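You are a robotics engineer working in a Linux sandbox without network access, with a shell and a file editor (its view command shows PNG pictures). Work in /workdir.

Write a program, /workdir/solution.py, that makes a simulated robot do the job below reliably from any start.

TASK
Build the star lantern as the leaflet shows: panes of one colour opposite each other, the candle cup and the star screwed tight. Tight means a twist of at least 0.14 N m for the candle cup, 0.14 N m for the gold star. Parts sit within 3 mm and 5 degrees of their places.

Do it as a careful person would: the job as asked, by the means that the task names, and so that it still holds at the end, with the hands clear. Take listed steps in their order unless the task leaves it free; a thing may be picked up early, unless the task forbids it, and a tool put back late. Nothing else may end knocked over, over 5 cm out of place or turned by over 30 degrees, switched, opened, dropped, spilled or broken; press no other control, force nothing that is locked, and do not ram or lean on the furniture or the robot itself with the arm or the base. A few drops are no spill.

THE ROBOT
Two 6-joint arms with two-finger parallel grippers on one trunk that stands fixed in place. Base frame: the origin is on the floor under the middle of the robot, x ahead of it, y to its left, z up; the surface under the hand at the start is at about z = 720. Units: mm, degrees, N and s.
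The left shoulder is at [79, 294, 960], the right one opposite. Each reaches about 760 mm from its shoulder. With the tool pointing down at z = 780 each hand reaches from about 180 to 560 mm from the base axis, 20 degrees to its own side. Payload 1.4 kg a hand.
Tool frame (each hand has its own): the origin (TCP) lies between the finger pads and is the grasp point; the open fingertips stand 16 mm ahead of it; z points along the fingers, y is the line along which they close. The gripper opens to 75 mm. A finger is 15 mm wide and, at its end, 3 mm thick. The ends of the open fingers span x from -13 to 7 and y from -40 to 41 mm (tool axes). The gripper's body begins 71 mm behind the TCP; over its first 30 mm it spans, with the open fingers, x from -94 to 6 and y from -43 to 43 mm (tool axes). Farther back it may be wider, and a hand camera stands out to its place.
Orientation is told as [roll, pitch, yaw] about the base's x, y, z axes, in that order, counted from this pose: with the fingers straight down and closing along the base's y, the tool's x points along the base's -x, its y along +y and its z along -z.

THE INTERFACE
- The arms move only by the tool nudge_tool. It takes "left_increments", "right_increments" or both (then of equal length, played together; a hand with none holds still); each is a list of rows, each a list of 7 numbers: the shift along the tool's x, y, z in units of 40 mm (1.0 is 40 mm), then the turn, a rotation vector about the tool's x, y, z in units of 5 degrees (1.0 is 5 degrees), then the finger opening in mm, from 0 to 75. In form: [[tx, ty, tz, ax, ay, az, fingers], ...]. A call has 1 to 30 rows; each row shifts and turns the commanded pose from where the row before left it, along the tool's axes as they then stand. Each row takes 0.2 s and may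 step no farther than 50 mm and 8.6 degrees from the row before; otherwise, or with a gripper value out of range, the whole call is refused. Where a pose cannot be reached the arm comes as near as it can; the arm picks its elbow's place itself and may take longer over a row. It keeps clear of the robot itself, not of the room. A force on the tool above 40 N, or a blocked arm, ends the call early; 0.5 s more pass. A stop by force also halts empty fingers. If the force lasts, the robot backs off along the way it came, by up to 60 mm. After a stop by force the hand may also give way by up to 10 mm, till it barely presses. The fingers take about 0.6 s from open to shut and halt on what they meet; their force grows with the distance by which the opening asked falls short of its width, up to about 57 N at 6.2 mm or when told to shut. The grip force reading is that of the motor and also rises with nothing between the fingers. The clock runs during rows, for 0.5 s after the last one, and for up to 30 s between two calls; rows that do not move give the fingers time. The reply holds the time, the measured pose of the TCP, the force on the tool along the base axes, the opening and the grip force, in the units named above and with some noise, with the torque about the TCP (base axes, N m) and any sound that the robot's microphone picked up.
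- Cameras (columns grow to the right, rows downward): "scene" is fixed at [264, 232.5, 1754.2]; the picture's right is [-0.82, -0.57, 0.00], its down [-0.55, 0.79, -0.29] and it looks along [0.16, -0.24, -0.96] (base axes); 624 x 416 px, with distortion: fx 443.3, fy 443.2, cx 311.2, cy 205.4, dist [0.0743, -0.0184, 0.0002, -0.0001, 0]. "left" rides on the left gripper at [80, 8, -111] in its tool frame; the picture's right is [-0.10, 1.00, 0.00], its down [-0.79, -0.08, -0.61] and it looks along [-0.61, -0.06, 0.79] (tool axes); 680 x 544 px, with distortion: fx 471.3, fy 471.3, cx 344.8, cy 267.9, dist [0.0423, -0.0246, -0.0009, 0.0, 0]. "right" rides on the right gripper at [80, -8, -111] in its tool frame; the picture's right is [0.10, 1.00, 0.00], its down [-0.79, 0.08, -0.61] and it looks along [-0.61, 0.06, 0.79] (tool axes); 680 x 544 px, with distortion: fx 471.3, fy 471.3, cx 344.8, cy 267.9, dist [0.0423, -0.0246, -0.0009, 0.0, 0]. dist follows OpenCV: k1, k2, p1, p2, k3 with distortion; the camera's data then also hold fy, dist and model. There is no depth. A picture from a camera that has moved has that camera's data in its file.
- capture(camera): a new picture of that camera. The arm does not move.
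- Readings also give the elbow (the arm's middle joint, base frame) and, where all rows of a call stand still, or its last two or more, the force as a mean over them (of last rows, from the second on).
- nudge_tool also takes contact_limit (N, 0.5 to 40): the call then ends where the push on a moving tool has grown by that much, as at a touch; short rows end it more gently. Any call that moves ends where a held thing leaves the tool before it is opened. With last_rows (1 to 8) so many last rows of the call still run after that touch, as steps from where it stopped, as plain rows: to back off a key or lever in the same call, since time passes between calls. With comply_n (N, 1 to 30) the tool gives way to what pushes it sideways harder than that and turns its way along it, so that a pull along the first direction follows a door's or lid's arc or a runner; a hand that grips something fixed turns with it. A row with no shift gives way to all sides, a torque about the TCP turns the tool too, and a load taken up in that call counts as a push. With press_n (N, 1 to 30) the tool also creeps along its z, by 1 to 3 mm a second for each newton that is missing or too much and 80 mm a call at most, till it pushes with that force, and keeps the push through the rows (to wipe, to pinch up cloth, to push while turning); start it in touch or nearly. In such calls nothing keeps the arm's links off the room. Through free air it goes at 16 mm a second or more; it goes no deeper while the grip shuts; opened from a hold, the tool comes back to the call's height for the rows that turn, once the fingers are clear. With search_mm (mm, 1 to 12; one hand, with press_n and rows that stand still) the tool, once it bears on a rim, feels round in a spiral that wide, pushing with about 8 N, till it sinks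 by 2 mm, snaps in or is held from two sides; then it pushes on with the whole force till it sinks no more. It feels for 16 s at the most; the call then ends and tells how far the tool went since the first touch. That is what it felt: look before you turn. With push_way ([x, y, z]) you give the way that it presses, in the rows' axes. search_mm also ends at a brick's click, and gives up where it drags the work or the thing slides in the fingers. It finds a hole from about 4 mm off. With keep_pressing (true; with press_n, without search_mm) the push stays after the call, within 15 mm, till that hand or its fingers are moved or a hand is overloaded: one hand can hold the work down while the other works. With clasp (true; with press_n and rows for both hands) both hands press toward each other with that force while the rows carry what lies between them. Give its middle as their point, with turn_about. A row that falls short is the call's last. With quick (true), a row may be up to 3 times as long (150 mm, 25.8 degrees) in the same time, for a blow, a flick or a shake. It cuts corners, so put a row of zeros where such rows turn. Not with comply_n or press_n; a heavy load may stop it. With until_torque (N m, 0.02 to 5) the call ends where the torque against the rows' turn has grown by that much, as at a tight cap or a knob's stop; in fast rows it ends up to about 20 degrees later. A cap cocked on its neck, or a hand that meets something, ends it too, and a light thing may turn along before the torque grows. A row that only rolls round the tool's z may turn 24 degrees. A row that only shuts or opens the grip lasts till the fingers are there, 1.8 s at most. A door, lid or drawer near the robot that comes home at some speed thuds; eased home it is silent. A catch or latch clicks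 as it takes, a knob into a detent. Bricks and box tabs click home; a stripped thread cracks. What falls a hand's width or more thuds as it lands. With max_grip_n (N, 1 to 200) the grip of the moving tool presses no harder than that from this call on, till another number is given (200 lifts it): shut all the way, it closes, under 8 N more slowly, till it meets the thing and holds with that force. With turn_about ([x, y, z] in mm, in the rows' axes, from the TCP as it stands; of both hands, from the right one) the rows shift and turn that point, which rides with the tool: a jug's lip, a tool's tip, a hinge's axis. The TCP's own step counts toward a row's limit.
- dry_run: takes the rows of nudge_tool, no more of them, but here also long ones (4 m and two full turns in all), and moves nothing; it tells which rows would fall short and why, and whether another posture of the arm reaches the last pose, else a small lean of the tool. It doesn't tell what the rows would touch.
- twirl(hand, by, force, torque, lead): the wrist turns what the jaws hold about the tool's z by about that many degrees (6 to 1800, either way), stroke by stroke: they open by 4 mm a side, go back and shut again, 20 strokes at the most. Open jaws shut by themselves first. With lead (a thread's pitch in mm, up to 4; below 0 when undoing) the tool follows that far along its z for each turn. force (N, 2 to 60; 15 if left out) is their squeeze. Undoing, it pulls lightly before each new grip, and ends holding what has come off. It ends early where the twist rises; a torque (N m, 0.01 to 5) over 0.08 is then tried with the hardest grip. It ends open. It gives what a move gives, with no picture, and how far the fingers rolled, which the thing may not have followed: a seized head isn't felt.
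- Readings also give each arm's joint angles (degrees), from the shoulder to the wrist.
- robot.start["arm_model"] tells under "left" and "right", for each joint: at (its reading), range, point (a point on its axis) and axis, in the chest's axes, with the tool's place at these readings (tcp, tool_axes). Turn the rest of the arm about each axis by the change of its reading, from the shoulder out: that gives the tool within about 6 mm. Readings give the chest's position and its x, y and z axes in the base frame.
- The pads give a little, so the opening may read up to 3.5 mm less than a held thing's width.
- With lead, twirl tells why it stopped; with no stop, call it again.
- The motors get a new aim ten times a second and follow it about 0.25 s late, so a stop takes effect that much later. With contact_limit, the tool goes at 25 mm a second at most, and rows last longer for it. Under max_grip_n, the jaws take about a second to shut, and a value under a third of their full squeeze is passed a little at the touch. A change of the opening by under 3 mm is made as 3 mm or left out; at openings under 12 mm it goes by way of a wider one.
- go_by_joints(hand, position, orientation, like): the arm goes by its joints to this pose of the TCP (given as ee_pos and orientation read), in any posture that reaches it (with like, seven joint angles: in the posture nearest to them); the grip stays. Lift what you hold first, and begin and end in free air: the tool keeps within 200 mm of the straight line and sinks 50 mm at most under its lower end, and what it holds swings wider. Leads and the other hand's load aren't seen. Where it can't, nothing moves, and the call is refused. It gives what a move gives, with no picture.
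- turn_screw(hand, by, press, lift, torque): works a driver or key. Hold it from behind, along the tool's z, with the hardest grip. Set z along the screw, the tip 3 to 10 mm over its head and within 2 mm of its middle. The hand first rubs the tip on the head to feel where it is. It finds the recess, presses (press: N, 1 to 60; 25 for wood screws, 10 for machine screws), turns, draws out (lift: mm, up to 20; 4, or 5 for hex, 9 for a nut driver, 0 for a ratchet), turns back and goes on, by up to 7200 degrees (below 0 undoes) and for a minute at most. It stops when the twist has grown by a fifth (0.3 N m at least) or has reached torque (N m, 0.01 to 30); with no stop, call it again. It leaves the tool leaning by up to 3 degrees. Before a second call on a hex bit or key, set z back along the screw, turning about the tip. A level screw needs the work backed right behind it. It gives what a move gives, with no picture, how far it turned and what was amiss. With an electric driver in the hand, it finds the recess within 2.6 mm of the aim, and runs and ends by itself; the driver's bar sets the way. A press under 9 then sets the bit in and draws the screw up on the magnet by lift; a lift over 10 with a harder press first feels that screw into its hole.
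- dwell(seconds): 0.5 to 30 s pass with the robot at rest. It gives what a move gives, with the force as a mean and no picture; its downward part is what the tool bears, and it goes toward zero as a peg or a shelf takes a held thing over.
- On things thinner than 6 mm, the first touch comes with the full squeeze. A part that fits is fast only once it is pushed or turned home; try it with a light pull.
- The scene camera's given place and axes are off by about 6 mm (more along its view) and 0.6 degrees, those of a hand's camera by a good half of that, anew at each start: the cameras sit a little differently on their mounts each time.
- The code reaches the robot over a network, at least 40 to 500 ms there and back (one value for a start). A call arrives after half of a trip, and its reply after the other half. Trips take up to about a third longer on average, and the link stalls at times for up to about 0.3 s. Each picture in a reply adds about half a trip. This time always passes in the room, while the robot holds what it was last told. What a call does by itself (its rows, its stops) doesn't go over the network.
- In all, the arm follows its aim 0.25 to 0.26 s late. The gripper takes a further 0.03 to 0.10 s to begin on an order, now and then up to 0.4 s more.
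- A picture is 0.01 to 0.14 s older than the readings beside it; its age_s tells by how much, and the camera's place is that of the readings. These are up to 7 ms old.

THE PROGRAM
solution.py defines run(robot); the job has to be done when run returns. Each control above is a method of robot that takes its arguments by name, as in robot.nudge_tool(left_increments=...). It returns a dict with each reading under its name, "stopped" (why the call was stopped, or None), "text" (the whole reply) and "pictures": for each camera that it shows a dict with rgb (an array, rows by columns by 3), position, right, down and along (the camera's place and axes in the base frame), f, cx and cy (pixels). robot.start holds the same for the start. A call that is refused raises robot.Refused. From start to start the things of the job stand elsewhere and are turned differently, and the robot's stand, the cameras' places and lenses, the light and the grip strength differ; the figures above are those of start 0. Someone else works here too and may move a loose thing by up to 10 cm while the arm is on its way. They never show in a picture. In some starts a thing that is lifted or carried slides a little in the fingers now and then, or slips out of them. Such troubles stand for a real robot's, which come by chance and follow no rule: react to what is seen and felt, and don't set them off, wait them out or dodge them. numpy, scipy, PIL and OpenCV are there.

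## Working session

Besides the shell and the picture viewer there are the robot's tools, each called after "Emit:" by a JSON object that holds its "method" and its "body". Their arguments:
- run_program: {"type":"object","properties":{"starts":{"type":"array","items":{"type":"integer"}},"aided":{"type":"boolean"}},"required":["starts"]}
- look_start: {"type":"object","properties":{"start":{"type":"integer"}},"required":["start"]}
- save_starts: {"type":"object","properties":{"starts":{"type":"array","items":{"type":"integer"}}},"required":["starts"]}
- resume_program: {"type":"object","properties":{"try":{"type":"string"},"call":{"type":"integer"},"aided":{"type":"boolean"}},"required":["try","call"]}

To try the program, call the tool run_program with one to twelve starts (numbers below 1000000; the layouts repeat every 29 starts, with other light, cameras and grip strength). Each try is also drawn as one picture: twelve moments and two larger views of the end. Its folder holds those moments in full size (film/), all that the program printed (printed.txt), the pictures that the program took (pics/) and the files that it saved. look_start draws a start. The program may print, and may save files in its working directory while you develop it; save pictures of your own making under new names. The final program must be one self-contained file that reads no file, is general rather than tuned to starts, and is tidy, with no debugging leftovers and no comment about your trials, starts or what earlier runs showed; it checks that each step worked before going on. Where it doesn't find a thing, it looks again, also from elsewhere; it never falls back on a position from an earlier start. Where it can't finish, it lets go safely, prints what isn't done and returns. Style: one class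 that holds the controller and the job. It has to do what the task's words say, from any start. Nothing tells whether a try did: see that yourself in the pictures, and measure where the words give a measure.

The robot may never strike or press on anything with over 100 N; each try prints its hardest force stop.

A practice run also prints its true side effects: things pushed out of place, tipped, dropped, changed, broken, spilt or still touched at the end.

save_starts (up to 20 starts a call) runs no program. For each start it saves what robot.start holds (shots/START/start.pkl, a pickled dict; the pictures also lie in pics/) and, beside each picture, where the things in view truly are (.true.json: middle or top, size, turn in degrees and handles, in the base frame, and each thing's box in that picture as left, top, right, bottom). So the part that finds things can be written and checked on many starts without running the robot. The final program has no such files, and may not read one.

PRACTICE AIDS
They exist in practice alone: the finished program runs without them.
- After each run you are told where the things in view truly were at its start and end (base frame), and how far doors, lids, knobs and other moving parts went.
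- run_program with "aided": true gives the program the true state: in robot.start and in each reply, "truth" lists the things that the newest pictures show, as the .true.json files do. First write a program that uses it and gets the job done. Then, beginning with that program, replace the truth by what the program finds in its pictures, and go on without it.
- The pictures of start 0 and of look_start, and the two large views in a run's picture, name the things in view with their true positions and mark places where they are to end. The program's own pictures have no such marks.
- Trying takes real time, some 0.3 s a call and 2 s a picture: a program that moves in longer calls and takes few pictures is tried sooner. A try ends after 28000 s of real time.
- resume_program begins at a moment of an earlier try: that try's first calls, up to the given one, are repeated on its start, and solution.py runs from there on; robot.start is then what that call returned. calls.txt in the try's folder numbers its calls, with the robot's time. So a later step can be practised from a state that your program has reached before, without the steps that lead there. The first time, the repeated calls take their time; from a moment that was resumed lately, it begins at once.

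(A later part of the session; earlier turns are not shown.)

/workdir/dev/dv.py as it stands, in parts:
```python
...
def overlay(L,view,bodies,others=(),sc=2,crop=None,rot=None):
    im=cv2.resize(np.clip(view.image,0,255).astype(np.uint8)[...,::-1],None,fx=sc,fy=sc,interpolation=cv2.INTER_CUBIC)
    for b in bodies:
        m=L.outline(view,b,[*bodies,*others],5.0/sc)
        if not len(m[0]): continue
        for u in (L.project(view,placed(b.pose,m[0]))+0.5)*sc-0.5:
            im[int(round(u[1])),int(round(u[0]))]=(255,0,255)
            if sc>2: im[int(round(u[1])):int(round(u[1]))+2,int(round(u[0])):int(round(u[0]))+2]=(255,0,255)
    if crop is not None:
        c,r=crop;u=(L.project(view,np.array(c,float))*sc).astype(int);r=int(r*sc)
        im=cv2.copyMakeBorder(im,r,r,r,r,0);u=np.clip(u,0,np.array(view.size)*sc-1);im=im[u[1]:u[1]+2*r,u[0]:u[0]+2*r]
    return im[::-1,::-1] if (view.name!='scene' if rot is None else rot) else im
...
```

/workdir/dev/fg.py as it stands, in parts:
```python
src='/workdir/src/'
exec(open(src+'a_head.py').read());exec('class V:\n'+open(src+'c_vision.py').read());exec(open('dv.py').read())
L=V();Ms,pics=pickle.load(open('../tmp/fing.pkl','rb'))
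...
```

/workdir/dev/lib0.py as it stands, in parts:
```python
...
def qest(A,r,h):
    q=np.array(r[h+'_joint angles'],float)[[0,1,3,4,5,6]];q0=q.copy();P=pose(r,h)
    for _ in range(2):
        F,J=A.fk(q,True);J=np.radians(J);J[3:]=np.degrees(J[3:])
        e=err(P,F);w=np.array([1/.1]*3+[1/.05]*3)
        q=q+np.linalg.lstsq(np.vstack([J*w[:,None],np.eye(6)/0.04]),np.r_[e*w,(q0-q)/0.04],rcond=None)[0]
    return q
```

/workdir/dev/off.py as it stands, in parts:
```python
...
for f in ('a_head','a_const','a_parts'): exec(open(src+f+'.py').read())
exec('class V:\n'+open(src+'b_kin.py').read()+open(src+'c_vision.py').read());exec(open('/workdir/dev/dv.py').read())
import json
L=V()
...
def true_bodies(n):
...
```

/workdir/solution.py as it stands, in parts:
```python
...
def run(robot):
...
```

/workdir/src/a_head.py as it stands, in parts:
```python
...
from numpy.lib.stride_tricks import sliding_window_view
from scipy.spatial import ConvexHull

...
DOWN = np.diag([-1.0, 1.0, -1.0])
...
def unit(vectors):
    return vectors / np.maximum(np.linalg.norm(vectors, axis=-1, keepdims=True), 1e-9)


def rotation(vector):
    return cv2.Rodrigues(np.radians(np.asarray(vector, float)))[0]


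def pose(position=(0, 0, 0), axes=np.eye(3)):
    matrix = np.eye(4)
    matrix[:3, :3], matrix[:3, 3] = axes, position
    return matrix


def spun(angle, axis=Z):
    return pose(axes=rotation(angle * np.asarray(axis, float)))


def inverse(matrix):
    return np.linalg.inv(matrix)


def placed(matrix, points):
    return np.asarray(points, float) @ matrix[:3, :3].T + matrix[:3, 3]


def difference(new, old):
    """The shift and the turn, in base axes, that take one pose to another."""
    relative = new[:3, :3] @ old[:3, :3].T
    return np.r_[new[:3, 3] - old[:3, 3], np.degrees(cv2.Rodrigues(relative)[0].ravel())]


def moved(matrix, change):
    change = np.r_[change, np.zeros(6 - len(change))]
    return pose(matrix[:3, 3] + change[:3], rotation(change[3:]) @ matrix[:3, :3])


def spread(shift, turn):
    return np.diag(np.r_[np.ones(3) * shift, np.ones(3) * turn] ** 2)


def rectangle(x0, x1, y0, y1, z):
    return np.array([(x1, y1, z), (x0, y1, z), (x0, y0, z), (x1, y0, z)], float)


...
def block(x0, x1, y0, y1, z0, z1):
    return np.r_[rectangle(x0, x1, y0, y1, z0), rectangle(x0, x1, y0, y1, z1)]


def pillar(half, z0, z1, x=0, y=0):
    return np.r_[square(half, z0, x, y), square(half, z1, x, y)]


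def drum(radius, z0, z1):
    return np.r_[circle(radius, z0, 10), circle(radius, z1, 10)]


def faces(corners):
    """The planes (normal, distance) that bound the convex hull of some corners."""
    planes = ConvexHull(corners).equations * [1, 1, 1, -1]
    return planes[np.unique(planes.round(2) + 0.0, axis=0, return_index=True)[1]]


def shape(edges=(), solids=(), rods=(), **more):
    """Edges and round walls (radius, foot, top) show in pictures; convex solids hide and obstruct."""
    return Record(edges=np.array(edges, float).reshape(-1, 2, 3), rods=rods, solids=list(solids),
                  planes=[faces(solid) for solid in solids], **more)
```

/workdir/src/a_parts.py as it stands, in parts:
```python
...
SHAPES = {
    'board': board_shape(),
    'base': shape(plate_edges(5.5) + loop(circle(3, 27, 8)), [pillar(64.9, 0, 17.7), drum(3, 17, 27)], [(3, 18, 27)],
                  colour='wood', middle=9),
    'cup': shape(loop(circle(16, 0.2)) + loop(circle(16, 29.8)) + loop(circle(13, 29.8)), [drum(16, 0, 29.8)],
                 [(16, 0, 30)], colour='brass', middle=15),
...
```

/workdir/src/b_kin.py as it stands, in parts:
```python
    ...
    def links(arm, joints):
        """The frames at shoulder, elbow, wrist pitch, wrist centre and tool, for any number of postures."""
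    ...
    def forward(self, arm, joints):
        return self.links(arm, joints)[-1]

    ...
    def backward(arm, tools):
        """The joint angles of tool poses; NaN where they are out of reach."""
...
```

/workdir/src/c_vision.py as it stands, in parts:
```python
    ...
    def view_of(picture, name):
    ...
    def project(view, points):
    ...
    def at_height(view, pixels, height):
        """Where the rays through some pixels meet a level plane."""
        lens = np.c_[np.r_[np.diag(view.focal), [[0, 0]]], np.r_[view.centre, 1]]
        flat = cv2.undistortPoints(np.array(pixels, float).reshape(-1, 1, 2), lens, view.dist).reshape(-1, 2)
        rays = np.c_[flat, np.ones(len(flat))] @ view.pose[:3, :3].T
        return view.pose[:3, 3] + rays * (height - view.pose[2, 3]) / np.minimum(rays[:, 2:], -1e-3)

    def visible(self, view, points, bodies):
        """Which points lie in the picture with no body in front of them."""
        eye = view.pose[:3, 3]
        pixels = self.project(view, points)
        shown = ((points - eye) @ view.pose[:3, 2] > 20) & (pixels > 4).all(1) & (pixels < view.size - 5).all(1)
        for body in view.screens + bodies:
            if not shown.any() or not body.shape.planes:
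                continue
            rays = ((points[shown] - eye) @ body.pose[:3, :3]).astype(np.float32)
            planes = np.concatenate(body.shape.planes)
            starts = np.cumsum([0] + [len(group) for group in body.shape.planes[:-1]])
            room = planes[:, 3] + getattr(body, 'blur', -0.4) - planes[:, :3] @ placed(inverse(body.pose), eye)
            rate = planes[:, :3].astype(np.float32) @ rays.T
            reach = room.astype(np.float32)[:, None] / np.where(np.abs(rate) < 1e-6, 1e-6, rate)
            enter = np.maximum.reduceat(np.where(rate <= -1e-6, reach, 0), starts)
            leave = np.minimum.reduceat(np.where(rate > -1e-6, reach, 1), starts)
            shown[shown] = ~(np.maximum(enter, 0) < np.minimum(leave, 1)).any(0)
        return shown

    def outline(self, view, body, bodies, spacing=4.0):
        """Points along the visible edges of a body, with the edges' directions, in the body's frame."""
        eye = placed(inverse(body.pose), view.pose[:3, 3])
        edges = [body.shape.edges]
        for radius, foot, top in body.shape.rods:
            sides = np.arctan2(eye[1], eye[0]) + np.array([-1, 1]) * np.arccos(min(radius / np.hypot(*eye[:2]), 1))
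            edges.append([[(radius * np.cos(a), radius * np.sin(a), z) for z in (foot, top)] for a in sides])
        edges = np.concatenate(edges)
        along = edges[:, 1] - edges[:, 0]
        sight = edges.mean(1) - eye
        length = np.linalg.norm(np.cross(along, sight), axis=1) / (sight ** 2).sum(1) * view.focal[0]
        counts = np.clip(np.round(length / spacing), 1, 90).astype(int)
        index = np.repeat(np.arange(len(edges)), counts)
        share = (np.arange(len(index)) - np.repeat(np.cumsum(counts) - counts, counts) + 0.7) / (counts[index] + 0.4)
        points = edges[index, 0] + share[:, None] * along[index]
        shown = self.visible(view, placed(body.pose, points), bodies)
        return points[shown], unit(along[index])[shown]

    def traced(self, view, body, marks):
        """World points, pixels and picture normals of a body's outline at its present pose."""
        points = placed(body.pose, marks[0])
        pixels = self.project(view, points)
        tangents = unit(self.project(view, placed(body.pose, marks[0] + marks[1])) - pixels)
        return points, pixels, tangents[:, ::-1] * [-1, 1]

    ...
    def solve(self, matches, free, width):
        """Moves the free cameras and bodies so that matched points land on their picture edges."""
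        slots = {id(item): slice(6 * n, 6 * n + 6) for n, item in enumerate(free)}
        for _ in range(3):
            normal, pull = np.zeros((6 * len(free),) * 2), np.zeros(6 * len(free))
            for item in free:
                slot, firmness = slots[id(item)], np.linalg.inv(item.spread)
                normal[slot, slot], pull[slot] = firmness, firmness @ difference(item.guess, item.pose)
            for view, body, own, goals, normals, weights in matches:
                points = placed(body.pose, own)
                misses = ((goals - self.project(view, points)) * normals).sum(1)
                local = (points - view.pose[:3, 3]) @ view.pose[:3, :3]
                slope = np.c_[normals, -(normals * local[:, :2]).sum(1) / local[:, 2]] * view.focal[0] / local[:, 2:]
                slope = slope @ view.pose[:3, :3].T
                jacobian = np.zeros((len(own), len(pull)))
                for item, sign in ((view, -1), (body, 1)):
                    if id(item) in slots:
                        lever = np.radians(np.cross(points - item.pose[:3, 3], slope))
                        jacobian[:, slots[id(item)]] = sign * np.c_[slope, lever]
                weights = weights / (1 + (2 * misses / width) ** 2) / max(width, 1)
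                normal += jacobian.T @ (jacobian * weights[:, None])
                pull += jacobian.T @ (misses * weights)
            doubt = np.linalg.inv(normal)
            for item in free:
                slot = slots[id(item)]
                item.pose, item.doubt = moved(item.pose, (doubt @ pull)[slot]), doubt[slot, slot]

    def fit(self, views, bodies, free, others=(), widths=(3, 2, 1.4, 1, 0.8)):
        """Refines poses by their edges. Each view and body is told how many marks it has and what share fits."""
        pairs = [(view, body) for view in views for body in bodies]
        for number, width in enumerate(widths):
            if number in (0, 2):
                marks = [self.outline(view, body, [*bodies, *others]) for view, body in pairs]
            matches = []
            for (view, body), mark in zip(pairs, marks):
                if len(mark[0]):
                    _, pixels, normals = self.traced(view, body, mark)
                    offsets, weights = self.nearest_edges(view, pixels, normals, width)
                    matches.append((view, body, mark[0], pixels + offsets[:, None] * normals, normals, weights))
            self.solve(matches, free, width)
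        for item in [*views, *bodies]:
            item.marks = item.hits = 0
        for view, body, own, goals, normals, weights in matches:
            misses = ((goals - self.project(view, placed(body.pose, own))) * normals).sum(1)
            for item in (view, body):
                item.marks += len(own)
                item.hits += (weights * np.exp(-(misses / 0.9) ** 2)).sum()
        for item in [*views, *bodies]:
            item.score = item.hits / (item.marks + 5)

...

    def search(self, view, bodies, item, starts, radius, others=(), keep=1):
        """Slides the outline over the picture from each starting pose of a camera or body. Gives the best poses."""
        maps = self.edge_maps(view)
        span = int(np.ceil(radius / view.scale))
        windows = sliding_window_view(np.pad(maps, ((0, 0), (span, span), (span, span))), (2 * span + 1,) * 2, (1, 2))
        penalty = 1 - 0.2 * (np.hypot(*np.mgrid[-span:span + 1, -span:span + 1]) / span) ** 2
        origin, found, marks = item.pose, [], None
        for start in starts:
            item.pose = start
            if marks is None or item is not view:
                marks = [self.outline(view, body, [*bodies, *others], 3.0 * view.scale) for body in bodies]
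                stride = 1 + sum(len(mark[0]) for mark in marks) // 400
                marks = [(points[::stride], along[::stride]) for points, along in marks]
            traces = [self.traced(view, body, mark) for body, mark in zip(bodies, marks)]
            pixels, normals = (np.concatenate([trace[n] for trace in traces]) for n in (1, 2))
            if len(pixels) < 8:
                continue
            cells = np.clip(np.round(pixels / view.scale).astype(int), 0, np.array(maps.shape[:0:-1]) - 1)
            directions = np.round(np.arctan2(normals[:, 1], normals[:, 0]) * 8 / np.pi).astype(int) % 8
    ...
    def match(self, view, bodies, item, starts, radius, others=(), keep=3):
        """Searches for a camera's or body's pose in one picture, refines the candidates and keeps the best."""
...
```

View /workdir/tmp/m.png

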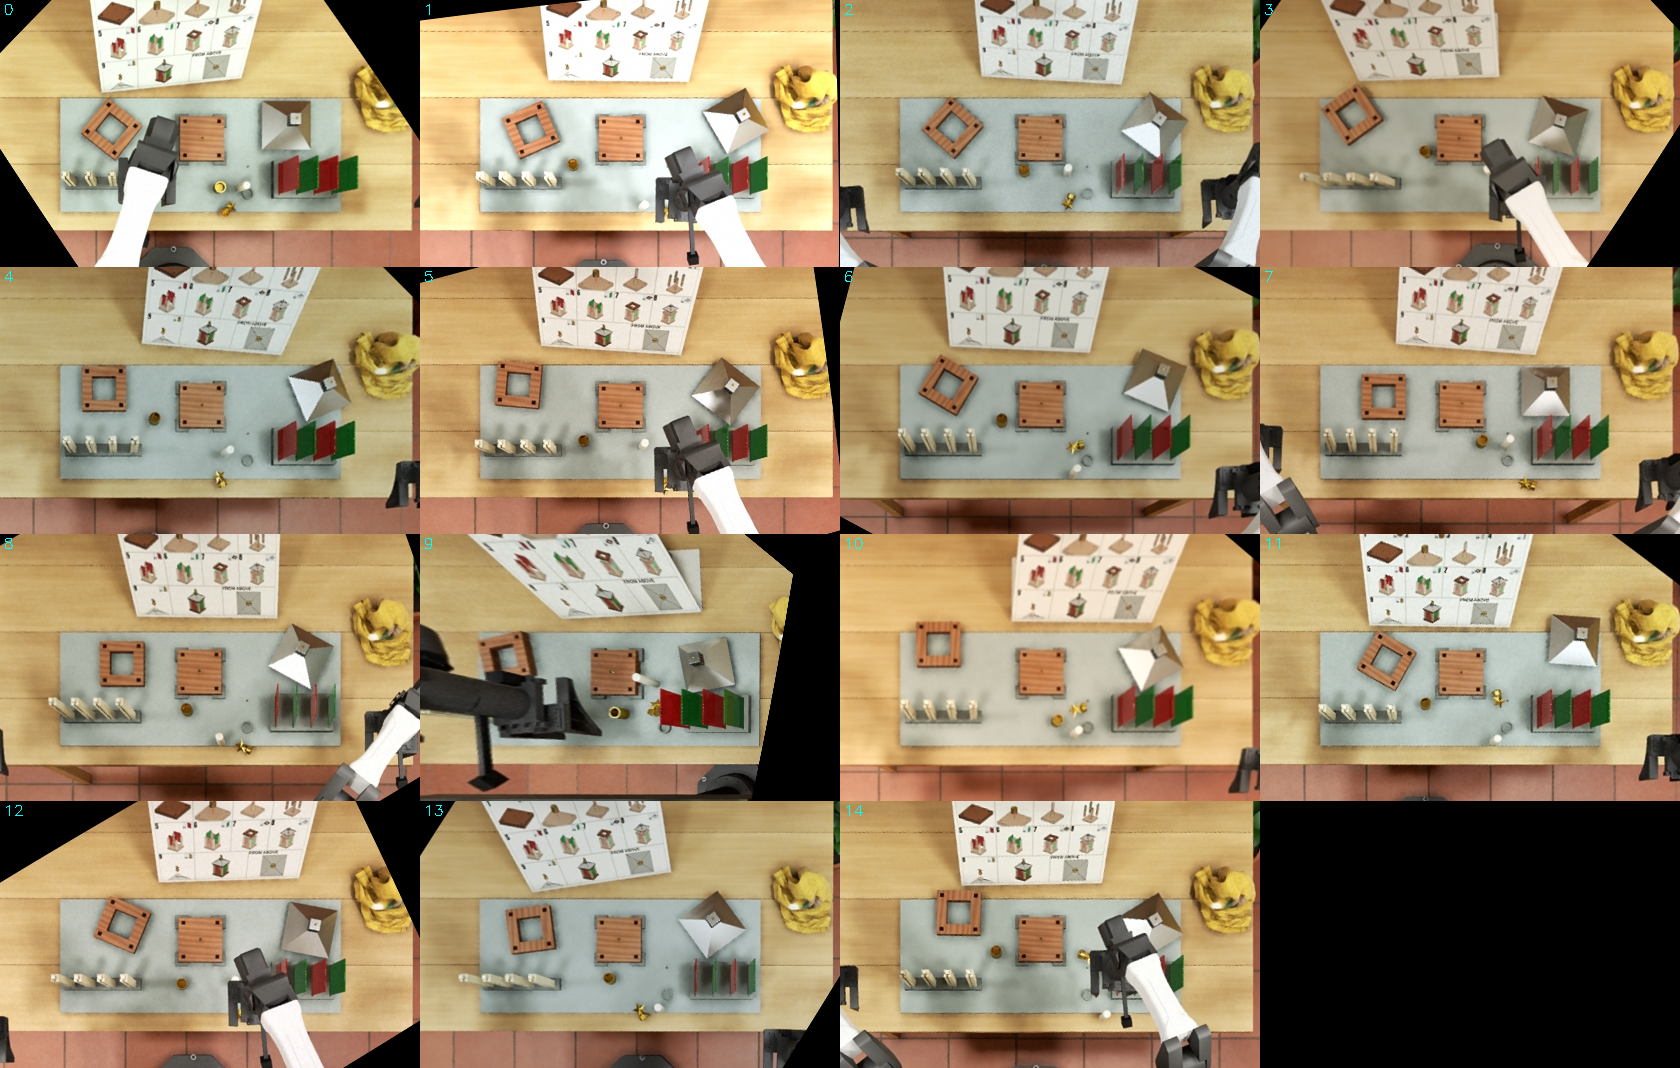

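```bash
cd /workdir/src && python3 - <<'E'
s=open('a_head.py').read()
a=s.index('def faces(');s=s[:a]+'''def faces(corners):
    """Fourteen planes (normal, distance), some perhaps repeated, that bound the convex hull of some corners."""
    planes = ConvexHull(corners).equations * [1, 1, 1, -1]
    return np.resize(planes[np.unique(planes.round(2) + 0.0, axis=0, return_index=True)[1]], (14, 4))


def shape(edges=(), solids=(), rods=(), **more):
    """Edges and round walls (radius, foot, top) show in pictures; convex solids hide and obstruct."""
    boxes = [block(*np.c_[solid.min(0), solid.max(0)].ravel()) for solid in solids]
    return Record(edges=np.array(edges, float).reshape(-1, 2, 3), rods=rods, boxes=np.reshape(boxes, (-1, 8, 3)),
                  planes=np.reshape([faces(solid) for solid in solids], (-1, 14, 4)), **more)


def solids_of(bodies):
    """The planes and bounding corners of some bodies' solids in the base frame, widened by each body's blur."""
    planes, boxes = [], []
    for body in bodies:
        normals = body.shape.planes[..., :3] @ body.pose[:3, :3].T
        distances = body.shape.planes[..., 3] + normals @ body.pose[:3, 3] + getattr(body, 'blur', 0)
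        planes.append(np.dstack([normals, distances]))
        boxes.append(placed(body.pose, body.shape.boxes))
    return np.concatenate(planes), np.concatenate(boxes)
'''
open('a_head.py','w').write(s)
s=open('c_vision.py').read()
a=s.index('    def visible(');b=s.index('    def traced(')
s=s[:a]+'''    def visible(self, view, points, bodies):
        """Which points lie in the picture with no body in front of them."""
        eye, along = view.pose[:3, 3], view.pose[:3, 2]
        pixels = self.project(view, points)
        shown = ((points - eye) @ along > 20) & (pixels > 4).all(1) & (pixels < view.size - 5).all(1)
        planes, boxes = solids_of([*view.screens, *bodies])
        corners, depths = self.project(view, boxes), (boxes - eye) @ along
        margin = np.where(depths.min(1) < 10, 1e6, 8 * view.focal[0] / depths.min(1).clip(10))[:, None]
        low, high = corners.min(1) - margin, corners.max(1) + margin
        u, v = pixels[:, :1], pixels[:, 1:]
        point, solid = np.nonzero((u > low[:, 0]) & (u < high[:, 0]) & (v > low[:, 1]) & (v < high[:, 1])
                                  & shown[:, None] & (depths.max(1) > 0))
        room = (planes[..., 3] - 0.4 - planes[..., :3] @ eye)[solid]
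        rate = np.einsum('nkd,nd->nk', planes[solid, :, :3], points[point] - eye) + 1e-9
        reach = room / rate
        hidden = np.where(rate < 0, reach, 0).max(1, initial=0) < np.where(rate > 0, reach, 1).min(1, initial=1)
        shown[point[hidden]] = False
        return shown

    @staticmethod
    def edge_marks(view, body, spacing):
        """Points along a body's edges, with the edges' directions, in the body's frame."""
        eye = placed(inverse(body.pose), view.pose[:3, 3])
        edges = [body.shape.edges]
        for radius, foot, top in body.shape.rods:
            sides = np.arctan2(eye[1], eye[0]) + np.array([-1, 1]) * np.arccos(radius / max(np.hypot(*eye[:2]), radius))
            edges.append([[(radius * np.cos(a), radius * np.sin(a), z) for z in (foot, top)] for a in sides])
        edges = np.concatenate(edges)
        along, sight = edges[:, 1] - edges[:, 0], edges.mean(1) - eye
        across = along - unit(sight) * (along * unit(sight)).sum(1, keepdims=True)
        length = np.linalg.norm(across, axis=1) / np.linalg.norm(sight, axis=1) * view.focal[0]
        counts = np.clip(np.round(length / spacing), 1, 60).astype(int)
        index = np.repeat(np.arange(len(edges)), counts)
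        share = (np.arange(len(index)) - np.repeat(np.cumsum(counts) - counts, counts) + 0.7) / (counts[index] + 0.4)
        return edges[index, 0] + share[:, None] * along[index], unit(along)[index]

    def outlines(self, view, bodies, others, spacing=5.0):
        """For each body, those of its edge marks that the view can see."""
        marks = [self.edge_marks(view, body, spacing) for body in bodies]
        points = np.concatenate([placed(body.pose, mark[0]) for body, mark in zip(bodies, marks)])
        shown = np.split(self.visible(view, points, [*bodies, *others]), np.cumsum([len(mark[0]) for mark in marks]))
        return [(mark[0][seen], mark[1][seen]) for mark, seen in zip(marks, shown)]

'''+s[b:]
s=s.replace("marks = [self.outline(view, body, [*bodies, *others]) for view, body in pairs]","marks = [mark for view in views for mark in self.outlines(view, bodies, others)]")
s=s.replace("marks = [self.outline(view, body, [*bodies, *others], 3.0 * view.scale) for body in bodies]","marks = self.outlines(view, bodies, others, 3.0 * view.scale)")
a=s.index('        for _ in range(3):\n            normal');s=s.replace('        for _ in range(3):\n            normal','        for _ in range(2):\n            normal')
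open('c_vision.py','w').write(s)
s=open('../dev/dv.py').read()
s=s.replace("    for b in bodies:\n        m=L.outline(view,b,[*bodies,*others],5.0/sc)\n","    for b,m in zip(bodies,L.outlines(view,bodies,others,5.0/sc) if bodies else []):\n")
open('../dev/dv.py','w').write(s)
E
cd ../dev && cat > sc2.py <<'E'
exec(open('off.py').read())
cams=pickle.load(open('../tmp/scenecams.pkl','rb'));COL={}
rng=np.random.default_rng(0)
def skin(b):
    out=[]
    for pl,bx in zip(b.shape.planes,b.shape.boxes):
        P=rng.uniform(bx.min(0),bx.max(0),(300,3));P=P[((P@pl[:,:3].T-pl[:,3]).max(1)<-0.5)];out.append(P)
    return placed(b.pose,np.concatenate(out))
import cProfile
for n in range(29):
    st=pickle.load(open(f'../shots/{n}/start.pkl','rb'));bs=true_bodies(n)
    v=L.view_of(st['pictures']['scene'],'scene');v.pose=v.guess=cams[n];v.spread=spread(6,.5)
    if n==0: cProfile.run("L.match(v,bs,v,[v.pose@spun(a) for a in(-.7,0,.7)],12)",'../tmp/prof')
    P=bs[0].pose[:3,3]+rng.uniform([-200,-400,0],[110,400,0],(400,3));u=L.project(v,P[L.visible(v,P,bs)]).round().astype(int);w=np.median(v.image[u[:,1],u[:,0]],0)
    COL.setdefault('board',[]).append(v.image[u[:,1],u[:,0]]/w);print(w,end='')
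    u=L.project(v,bs[0].pose[:3,3]+rng.uniform([-265,-400,-9],[-225,400,-9],(100,3))).round().astype(int).clip(0,v.size-1);COL.setdefault('table',[]).append(v.image[u[:,1],u[:,0]]/w)
    for b in bs[1:]:
        P=skin(b);P=P[L.visible(v,P,[o for o in bs if o is not b])];u=L.project(v,P).round().astype(int);COL.setdefault(b.kind,[]).append(v.image[u[:,1],u[:,0]]/w)
print()
for k,c in COL.items():
    c=np.concatenate(c)+.03;c=c[c.max(1)>.4];f=np.c_[np.log(c[:,0]/c[:,1]),np.log(c[:,2]/c[:,1]),np.log(c.max(1))];print(k,np.percentile(f,[10,30,50,70,90],axis=0).T.ravel())
import pstats;pstats.Stats('../tmp/prof').sort_stats('cumtime').print_stats(12)
E
python3 sc2.py | cut -c1-170
```

```text
[185. 198. 184.][215. 226. 219.][167. 180. 175.][156. 157. 139.][161. 176. 170.][179. 181. 167.][161. 170. 161.][178. 180. 168.][171. 178. 166.][148.  159.5 150. ][201. 1
board [-0.01 -0.01 -0.    0.    0.02 -0.03 -0.01  0.    0.01  0.02 -0.21 -0.03  0.04  0.07  0.12]
table [ 0.13  0.15  0.17  0.2   0.25 -0.39 -0.34 -0.3  -0.26 -0.19  0.04  0.14  0.18  0.22  0.31]
base [ 0.35  0.39  0.42  0.46  0.53 -0.99 -0.59 -0.37 -0.33 -0.29 -0.36 -0.13  0.01  0.07  0.12]
candle [ 0.03  0.04  0.05  0.06  0.07 -0.07 -0.01  0.01  0.01  0.03  0.01  0.24  0.32  0.34  0.38]
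post [ 0.07  0.09  0.1   0.11  0.14 -0.25 -0.2  -0.17 -0.13 -0.07 -0.18  0.    0.09  0.16  0.29]
red pane [ 0.11  0.56  0.75  1.01  1.43 -0.2  -0.12 -0.09 -0.06 -0.   -0.49 -0.41 -0.35 -0.29 -0.15]
green pane [-0.99 -0.64 -0.47 -0.3  -0.16 -0.98 -0.69 -0.51 -0.36 -0.23 -0.88 -0.8  -0.73 -0.6  -0.43]
frame [ 0.36  0.4   0.42  0.45  0.49 -0.42 -0.36 -0.34 -0.31 -0.26 -0.35 -0.06 -0.01  0.04  0.09]
roof [ 0.03  0.05  0.07  0.11  0.2  -0.31 -0.13 -0.05  0.    0.04 -0.41 -0.17 -0.03  0.11  0.28]
cup [ 0.18  0.28  0.39  0.46  0.53 -1.78 -1.38 -1.09 -0.71 -0.48 -0.66 -0.52 -0.43 -0.32 -0.1 ]
star [ 0.07  0.15  0.22  0.29  0.37 -1.51 -0.96 -0.7  -0.46  0.   -0.65 -0.37 -0.14  0.06  0.32]
Sat Dec 26 17:31:38 2026    ../tmp/prof

         137438 function calls in 0.809 seconds

   Ordered by: cumulative time
   List reduced from 181 to 12 due to restriction <12>

   ncalls  tottime  percall  cumtime  percall filename:lineno(function)
        1    0.000    0.000    0.809    0.809 {built-in method builtins.exec}
        1    0.000    0.000    0.808    0.808 <string>:1(<module>)
        1    0.000    0.000    0.808    0.808 <string>:252(match)
        3    0.005    0.002    0.433    0.144 <string>:174(fit)
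        1    0.004    0.004    0.375    0.375 <string>:219(search)
       18    0.051    0.003    0.222    0.012 <string>:147(solve)
        1    0.090    0.090    0.221    0.221 <string>:197(edge_maps)
      225    0.073    0.000    0.141    0.001 <string>:129(nearest_edges)
     1229    0.075    0.000    0.091    0.000 <string>:60(project)
        7    0.002    0.000    0.082    0.012 <string>:115(outlines)
     2919    0.077    0.000    0.077    0.000 {method 'reduce' of 'numpy.ufunc' objects}
```

```bash
cd /workdir && head -5 runs/003_start0/calls.txt | cut -c1-200; tail -3 runs/009_start0/calls.txt | cut -c1-200; grep -h -i -E "short|reach|stopped" runs/003_start0/printed.txt runs/008_start0/printed.txt | head -8 | cut -c1-400; head -c 700 runs/008_start0/printed.txt; cat dev/ex4.py | head -30
```

```text
1 2.4 s nudge_tool
2 2.6 s capture
3 4.1 s nudge_tool
4 5.5 s nudge_tool
5 7.1 s nudge_tool
6 28.3 s nudge_tool
7 28.6 s capture
8 29.0 s capture
dict_keys(['stopped', 'text', 'time', 'left_ee_pos', 'left_orientation', 'left_wrist_force', 'left_wrist_torque', 'left_gripper_width', 'left_grip_force', 'left_joint angles', 'left_elbow', 'right_ee_pos', 'right_orientation', 'right_wrist_force', 'right_wrist_torque', 'right_gripper_width', 'right_grip_force', 'right_joint angles', 'right_elbow', "left joints allow a turn about the tool's z of", 
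UNREACHABLE [ 380.  230. 1090.] 53.679467488163446 [ -5.28  12.48  70.34  87.    40.01 -90.41]
time: 1.6
left_ee_pos: [348.5, 188.2, 946.9]
left_orientation: [-0.2, -0.3, -0.4]
left_wrist_force: [1.1, 0.4, 0.5]
left_wrist_torque: [0.0, 0.0, 0.0]
left_gripper_width: 75.1
left_grip_force: 0.0
left_joint angles: [18.6, 17.3, 0.0, 92.0, 70.3, 89.9, 18.2]
left_elbow: [152.9, 269.0, 1212.0]
right_ee_pos: [378.0, -148.8, 998.2]
right_orientation: [-0.1, -18.3, 3.2]
right_wrist_force: [5.7, 3.2, 2.9]
right_wrist_torque: [-0.02, 0.1, 0.08]
right_gripper_width: 75.1
right_grip_force: 0.0
right_joint angles: [26.1, 10.8, 0.0, 88.0, 64.2, 97.1, 21.9]
right_elbow: [121.9, -269.0, 1218.9]
chest position: [-0.1, -0.0, 960.2]
chest axes: [[1.0, 0.0, 0.0], [0.0, 1.0, 0.0], [0.0, 0.0, 1.0]]
 right cmd def run(robot):
    x=X(robot);h='left';A=x.arm[h];rng=np.random.default_rng(0)
    qm=lambda:qest(A,x.last,h)
    def play(qs,**k):
        rows=[];P=x.cmd[h]
        for q in qs:
            Q=A.fk(q);rows+=rows_to(P,Q,75,49,8.5);P=Q
        x.send(h,rows,**k);x.cmd[h]=P
    x.goj(h,tool([480,150,980],0,25))
    x.goj(h,tool([570,30,880],-10,48))
    q0=A.ik(x.cmd[h],x.q(h))[0]
    d=np.array([0.45,1.7,-1.2,1.0,0.75,0.95]);b=np.array([0,.4,0,0,0,0])
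    for n in (1,2):
      for a in (1.0,1.25,1.5,1.75,2.0):
        for s in (1,1,-1,-1):
            q=qm();play([q-b]+[q-b+s*a*d]*n+[q-b]);print('pulse',n,a,s,(qm()-q)*np.sign(d))
    for s in (1,-1):
        q=qm();play([q-b+s*0.7*d]*2);q1=qm();x.last=robot.dwell(seconds=10);print('creep',s,(q1-q)*np.sign(d),(qm()-q1)*np.sign(d))
    for rep in range(6):
        t=q0+rng.uniform(-1,1,6);qs=[]
        for k,a in enumerate(np.linspace(1.6,0.7,14)): qs+=[t-b+d*a*(-1)**k*(0.3 if k==0 else 1)]*(2 if rep<3 else 3)
        play(qs+[t-b]);print('dither',qm()-t,x.last['time'])
    for rep in range(12):
        t=q0+rng.uniform(-.3,.3,6)
        if rep<6: play([t-b-2.5*d,t-b-2.5*d,t-b-2.5*d,t-b-d,t-b+d,t-b+d])
        else: play([t-b-2.5*d,t-b-2.5*d,t-b-2.5*d]+[t-b+d*a for a in np.linspace(-0.5,1,10)])
        print('reapp',qm()-t)
```

```bash
cd /workdir/src && python3 - <<'E'
s=open('a_head.py').read()
a=s.index('def shape(');b=s.index('def solids_of(')
s=s[:a]+'''def filling(corners):
    """The corners of a convex solid and a coarse grid of points in it."""
    ticks = [np.linspace(low, high, int((high - low) / 15) + 2) for low, high in zip(corners.min(0), corners.max(0))]
    grid, planes = np.stack(np.meshgrid(*ticks), -1).reshape(-1, 3), faces(corners)
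    return np.r_[corners, grid[(grid @ planes[:, :3].T - planes[:, 3]).max(1) < 0.5]]


def shape(edges=(), solids=(), rods=(), **more):
    """Edges and round walls (radius, foot, top) show in pictures; convex solids hide and obstruct."""
    boxes = [block(*np.c_[solid.min(0), solid.max(0)].ravel()) for solid in solids]
    cloud = np.concatenate([filling(solid) for solid in solids]) if 'colour' in more else None
    return Record(edges=np.array(edges, float).reshape(-1, 2, 3), rods=rods, boxes=np.reshape(boxes, (-1, 8, 3)),
                  planes=np.reshape([faces(solid) for solid in solids], (-1, 14, 4)), cloud=cloud, **more)


'''+s[b:]
s=s.replace('''def spread(shift''','''def lifted(matrix, height):
    return pose(height * Z) @ matrix


def held_at(position, yaw, tilt, side=0):
    """A tool pose: fingers down, tipped forward by tilt and then swung round by yaw."""
    return pose(position, rotation(yaw * Z) @ rotation(-tilt * Y) @ rotation(side * X) @ DOWN)


def ramp(values, low, high):
    return np.clip((values - low) / (high - low), 0, 1)


def spread(shift''')
s=s.replace("from scipy.spatial import ConvexHull","from scipy.sparse.csgraph import dijkstra\nfrom scipy.spatial import ConvexHull\nfrom scipy.spatial.transform import Rotation")
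open('a_head.py','w').write(s)
E
cat > a_const.py <<'E'


# The arm: each joint's plane of turning and its offset from the joint before, and the tool on the last one.
HINGES = [(0, 1), (2, 0), (2, 0), (2, 0), (1, 2), (0, 1)]
LINKS = np.array([(0, 0, 0), (20, 0, 0), (0, 0, 264), (245, 0, 60), (0, 0, -74), (0, 0, 0)], float)
FLANGE = pose((-44, 0, -166.35), DOWN)
LOWEST, HIGHEST = np.array([-140, -80, -65, -175, -86, -115]), np.array([140, 112, 82, -5, 86, 115])
FRICTION = np.array([0.45, 1.7, 1.2, 1.0, 0.75, 0.95])
SAG = np.array([0, 0.4, 0, 0, 0, 0])
STIFFNESS = np.radians([80e3, 80e3, 80e3, 12e3, 12e3, 12e3])

# How far the true arm may be from its readings: stand, joint offsets, sag under load, play under load, free play.
ARM_DOUBT = np.array([5, 5, 5, 0.3, 0.3, 0.4, 0.8, 0.8, 1.0, 2.2, 2.2, 2.2, 0, 0.5, 0.5, 0.6, 0.5, 0.2,
                      0, 0, 0, 0.3, 0.4, 0.3, 0.15, 0.1, 0.1, 0.2, 0.3, 0.35])

# A finger's outline as its own camera sees it, with y counted from the finger's inner face.
FINGER_OUTLINE = np.array([(9.3, 24.1, -56.5), (8.6, 15.8, -34.5), (8.1, 7.6, -13.7), (8, 5.1, 0.7), (7.8, 3, 13.5),
                           (7.8, 0.2, 12.5), (-2.6, 0.2, 12.7), (-13.9, 0.3, 1.1), (-24.5, 0.8, -11.4),
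                           (-41.9, 2.1, -30.7)])
# Its cross sections: z, far edge x, thickness.
FINGER_SECTIONS = np.array([(14, -3, 3), (-14, -27, 8), (-35, -48, 16), (-60, -88, 26), (-70, -88, 27)], float)


def finger_shape(sign):
    cuts = [rectangle(far, 8.5, 0, sign * thickness, z) for z, far, thickness in FINGER_SECTIONS]
    return shape(solids=[np.r_[a, b] for a, b in zip(cuts, cuts[1:])])


def finger_balls():
    """Balls (x, y, z, radius) that fill a finger."""
    balls = []
    for z in (12.5, 7, 1, -6, -14, -23, -33, -45, -58):
        far, thickness = (np.interp(-z, -FINGER_SECTIONS[:, 0], FINGER_SECTIONS[:, n]) for n in (1, 2))
        radius = thickness / 2
        count = int((8.5 - far) / (thickness + 4)) + 2
        balls += [(x, radius, z, radius) for x in np.linspace(8.5 - radius, far + radius, count)]
    return np.array(balls)


FINGERS = {sign: finger_shape(sign) for sign in (-1, 1)}
FINGER_BALLS = finger_balls()

# Solids and balls of the links, by the frame that they ride on: shoulder, elbow, wrist pitch, tool.
LINK_SHAPES = {
    0: shape(solids=[block(-45, 45, -42, 42, -40, 310)]),
    1: shape(solids=[block(-20, 275, -32, 32, 25, 95)]),
    2: shape(solids=[block(-32, 70, -34, 34, -40, 32), block(30, 102, -30, 30, -104, -40)]),
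    4: shape(solids=[block(-94, 10, -45, 45, -101, -61), drum(30, -196, -101) + (-44, 0, 0),
                     block(-20, 100, -10, 10, -132, -118), block(72, 106, -24, 24, -140, -104)]),
}
LINK_BALLS = {
    1: np.array([(x, 0, 60, 38) for x in range(0, 241, 40)], float),
    2: np.array([(0, 0, 0, 42), (40, 0, -20, 36), (55, 0, -74, 34), (80, 0, -74, 34)], float),
    4: np.array([(x, y, -83, 20) for x in (-76, -53, -31, -9) for y in (-27, 0, 27)]
                + [(-44, 0, z, 32) for z in (-115, -140, -166)] + [(x, 0, -125, 10) for x in (0, 20, 40, 60)]
                + [(88, y, -121, 22) for y in (-6, 6)], float),
}
E
cat >> a_parts.py <<'E'

# Room to keep out of, in the board's frame: the table, the leaflet behind the board and what lies beside it.
SURROUNDINGS = shape(solids=[block(-900, 600, -1200, 1200, -200, -9), block(-20, 500, -800, -445, -9, 135),
                             np.r_[rectangle(138, 600, -330, 330, -9), rectangle(215, 600, -330, 330, 300)]])
E
cat > b_arm.py <<'E'

    # ---------------------------------------------------------------- where the arms truly are

    def loads(self, arm, joints):
        """The hand's weight on each joint, scaled to about one."""
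        frames = self.links(arm, joints)
        middle = frames[4] @ (-35, 0, -110, 1)
        levers = [np.cross(frames[n, ..., :3, axis], (middle - frames[n, ..., 3])[..., :3])[..., 2] / -scale
                  for n, axis, scale in ((0, 1, 450), (1, 1, 300), (2, 1, 120), (3, 0, 70), (3, 2, 12))]
        return np.stack([0 * levers[0]] + levers, -1)

    def skew(self, arm, joints):
        """By how much the joints truly stand off their readings, as far as the pictures have shown."""
        load = self.loads(arm, joints)
        _, offset, sag, play, free = arm.errors.reshape(5, 6)
        return offset + sag * load + play * np.tanh(5 * load) + free

    @staticmethod
    def stand(arm):
        return moved(pose(arm.foot), arm.errors[:6]) @ pose(-arm.foot)

    def true_links(self, arm, joints=None):
        joints = arm.joints if joints is None else joints
        return self.stand(arm) @ self.links(arm, joints + self.skew(arm, joints))

    def tool(self, arm, joints=None):
        return self.true_links(arm, joints)[-1]

    def reach(self, arm, tools):
        """The joint readings at which the true tool has these poses; NaN where it cannot."""
        true = self.backward(arm, inverse(self.stand(arm)) @ tools)
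        joints = true - self.skew(arm, true - self.skew(arm, true))
        return np.where(((joints > LOWEST) & (joints < HIGHEST)).all(-1, keepdims=True), joints, np.nan)

    def error_map(self, arm, point):
        """How each of the arm's errors shifts and turns a point that rides on the tool."""
        jacobian, load = self.jacobian(arm, arm.joints, point), self.loads(arm, arm.joints)
        stand = np.eye(6)
        stand[:3, 3:] = np.radians(np.cross(np.eye(3), point - arm.foot)).T
        return np.c_[stand, jacobian, jacobian * load, jacobian * np.tanh(5 * load), jacobian]

    def learn(self, arm, view):
        """Takes a hand camera's fitted pose into the estimate of its arm's errors."""
        gain = arm.doubt @ self.error_map(arm, view.guess[:3, 3]).T @ np.linalg.inv(view.spread)
        arm.errors = arm.errors + gain @ difference(view.pose, view.guess)
        kept = np.linalg.inv(np.linalg.inv(view.spread) + np.linalg.inv(9 * view.doubt))
        arm.doubt = arm.doubt - gain @ (view.spread - kept) @ gain.T
        self.carry_along(arm)

    def carry_along(self, arm):
        if arm.held:
            arm.held.pose = self.tool(arm) @ arm.grasp

    def read(self, reply):
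        """Takes over the readings of a reply. The tool's pose refines the coarser joint readings."""
        self.reply = reply
        for arm in self.arms:
            read = np.array(reply[arm.name + '_joint angles'])[[0, 1, 3, 4, 5, 6]]
            joints = (read - (0, 0, 90, 90, 90, 0)) * (-arm.side, 1, 1, 1, arm.side, arm.side)
            axes = Rotation.from_euler('xyz', reply[arm.name + '_orientation'], degrees=True).as_matrix() @ DOWN
            tool, scale = pose(reply[arm.name + '_ee_pos'], axes), np.array([3, 3, 3, 1, 1, 1.0])
            jacobian = self.jacobian(arm, joints, tool[:3, 3]) / scale[:, None]
            miss = difference(tool, self.forward(arm, joints)) / scale
            joints = joints + np.linalg.solve(jacobian.T @ jacobian + np.eye(6), jacobian.T @ miss)
            fade = np.r_[np.ones(24), np.exp(-np.abs(joints - arm.joints) / 8)]
            arm.errors = arm.errors * fade
            arm.doubt = arm.doubt * np.outer(fade, fade) + np.diag((1 - fade ** 2) * ARM_DOUBT ** 2)
            arm.joints, arm.width = joints, reply[arm.name + '_gripper_width']
            self.carry_along(arm)

    # ---------------------------------------------------------------- moving against joint friction

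    @staticmethod
    def resting(arm, joints):
        """The aim that keeps joints in the middle of their friction band."""
        return joints + (arm.drag[1] - arm.drag[0]) / 2

    def anchor(self, arm):
        """Gives the arm an absolute aim where it stands, after a call that has left its aim unknown."""
        for attempt in range(4):
            arm.aimed = np.clip(self.resting(arm, arm.joints) - (0, 2 * attempt, 0, 0, 0, 0), LOWEST, HIGHEST)
            tool = self.forward(arm, arm.aimed)
            angles = Rotation.from_matrix(tool[:3, :3] @ DOWN).as_euler('xyz', degrees=True)
            try:
                return self.read(self.robot.go_by_joints(hand=arm.name, position=tool[:3, 3].tolist(),
                                                         orientation=angles.tolist()))
            except self.robot.Refused:
                continue
        raise RuntimeError(f'the {arm.name} arm does not take a new aim')

    def play(self, arm, aims):
        """Sends joint aims, one a row. Tells whether they all ran."""
        rows = []
        for aim in aims:
            for count in range(1, 9):
                tools = self.forward(arm, np.linspace(arm.aimed, aim, count + 1))
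                steps = np.array([difference(step, np.eye(4)) for step in inverse(tools[:-1]) @ tools[1:]])
                if (np.linalg.norm(steps.reshape(-1, 2, 3), axis=2) < (49, 8.4)).all():
                    break
            rows += [[*(step[:3] / 40).tolist(), *(step[3:] / 5).tolist(), float(arm.opening)] for step in steps]
            arm.aimed = aim
        for chunk in np.array_split(rows, -(-len(rows) // 30)):
            self.read(self.robot.nudge_tool(**{arm.name + '_increments': chunk.tolist()}, max_grip_n=arm.squeeze))
            if self.reply['stopped']:
                self.anchor(arm)
                return False
        return True

    def follow(self, arm, path, speed=1.0, learn=True):
        """Runs along a joint path, with each joint's aim ahead of it by its friction."""
        path = np.array(path)
        tools, turns = self.forward(arm, path), np.diff(path, axis=0)
        lengths = np.maximum(np.linalg.norm(np.diff(tools[:, :3, 3], axis=0), axis=1) / 28, np.abs(turns).max(1) / 5)
        marks = np.r_[0, np.cumsum(lengths + 1e-6)]
        share = np.linspace(0, 1, int(1.4 * marks[-1] / speed) + 3)
        share = marks[-1] * share ** 2 * (3 - 2 * share)
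        postures = np.array([np.interp(share, marks, column) for column in path.T]).T
        ways, steps = np.zeros(6), np.diff(postures, axis=0)
        aims = []
        for posture, step in zip(postures[1:], steps):
            ways = np.where(np.abs(step) > 0.15 / len(steps), np.sign(step), ways)
            aims.append(self.resting(arm, posture) + ways * arm.drag.mean(0))
        done = self.play(arm, aims + [aims[-1], self.resting(arm, path[-1])])
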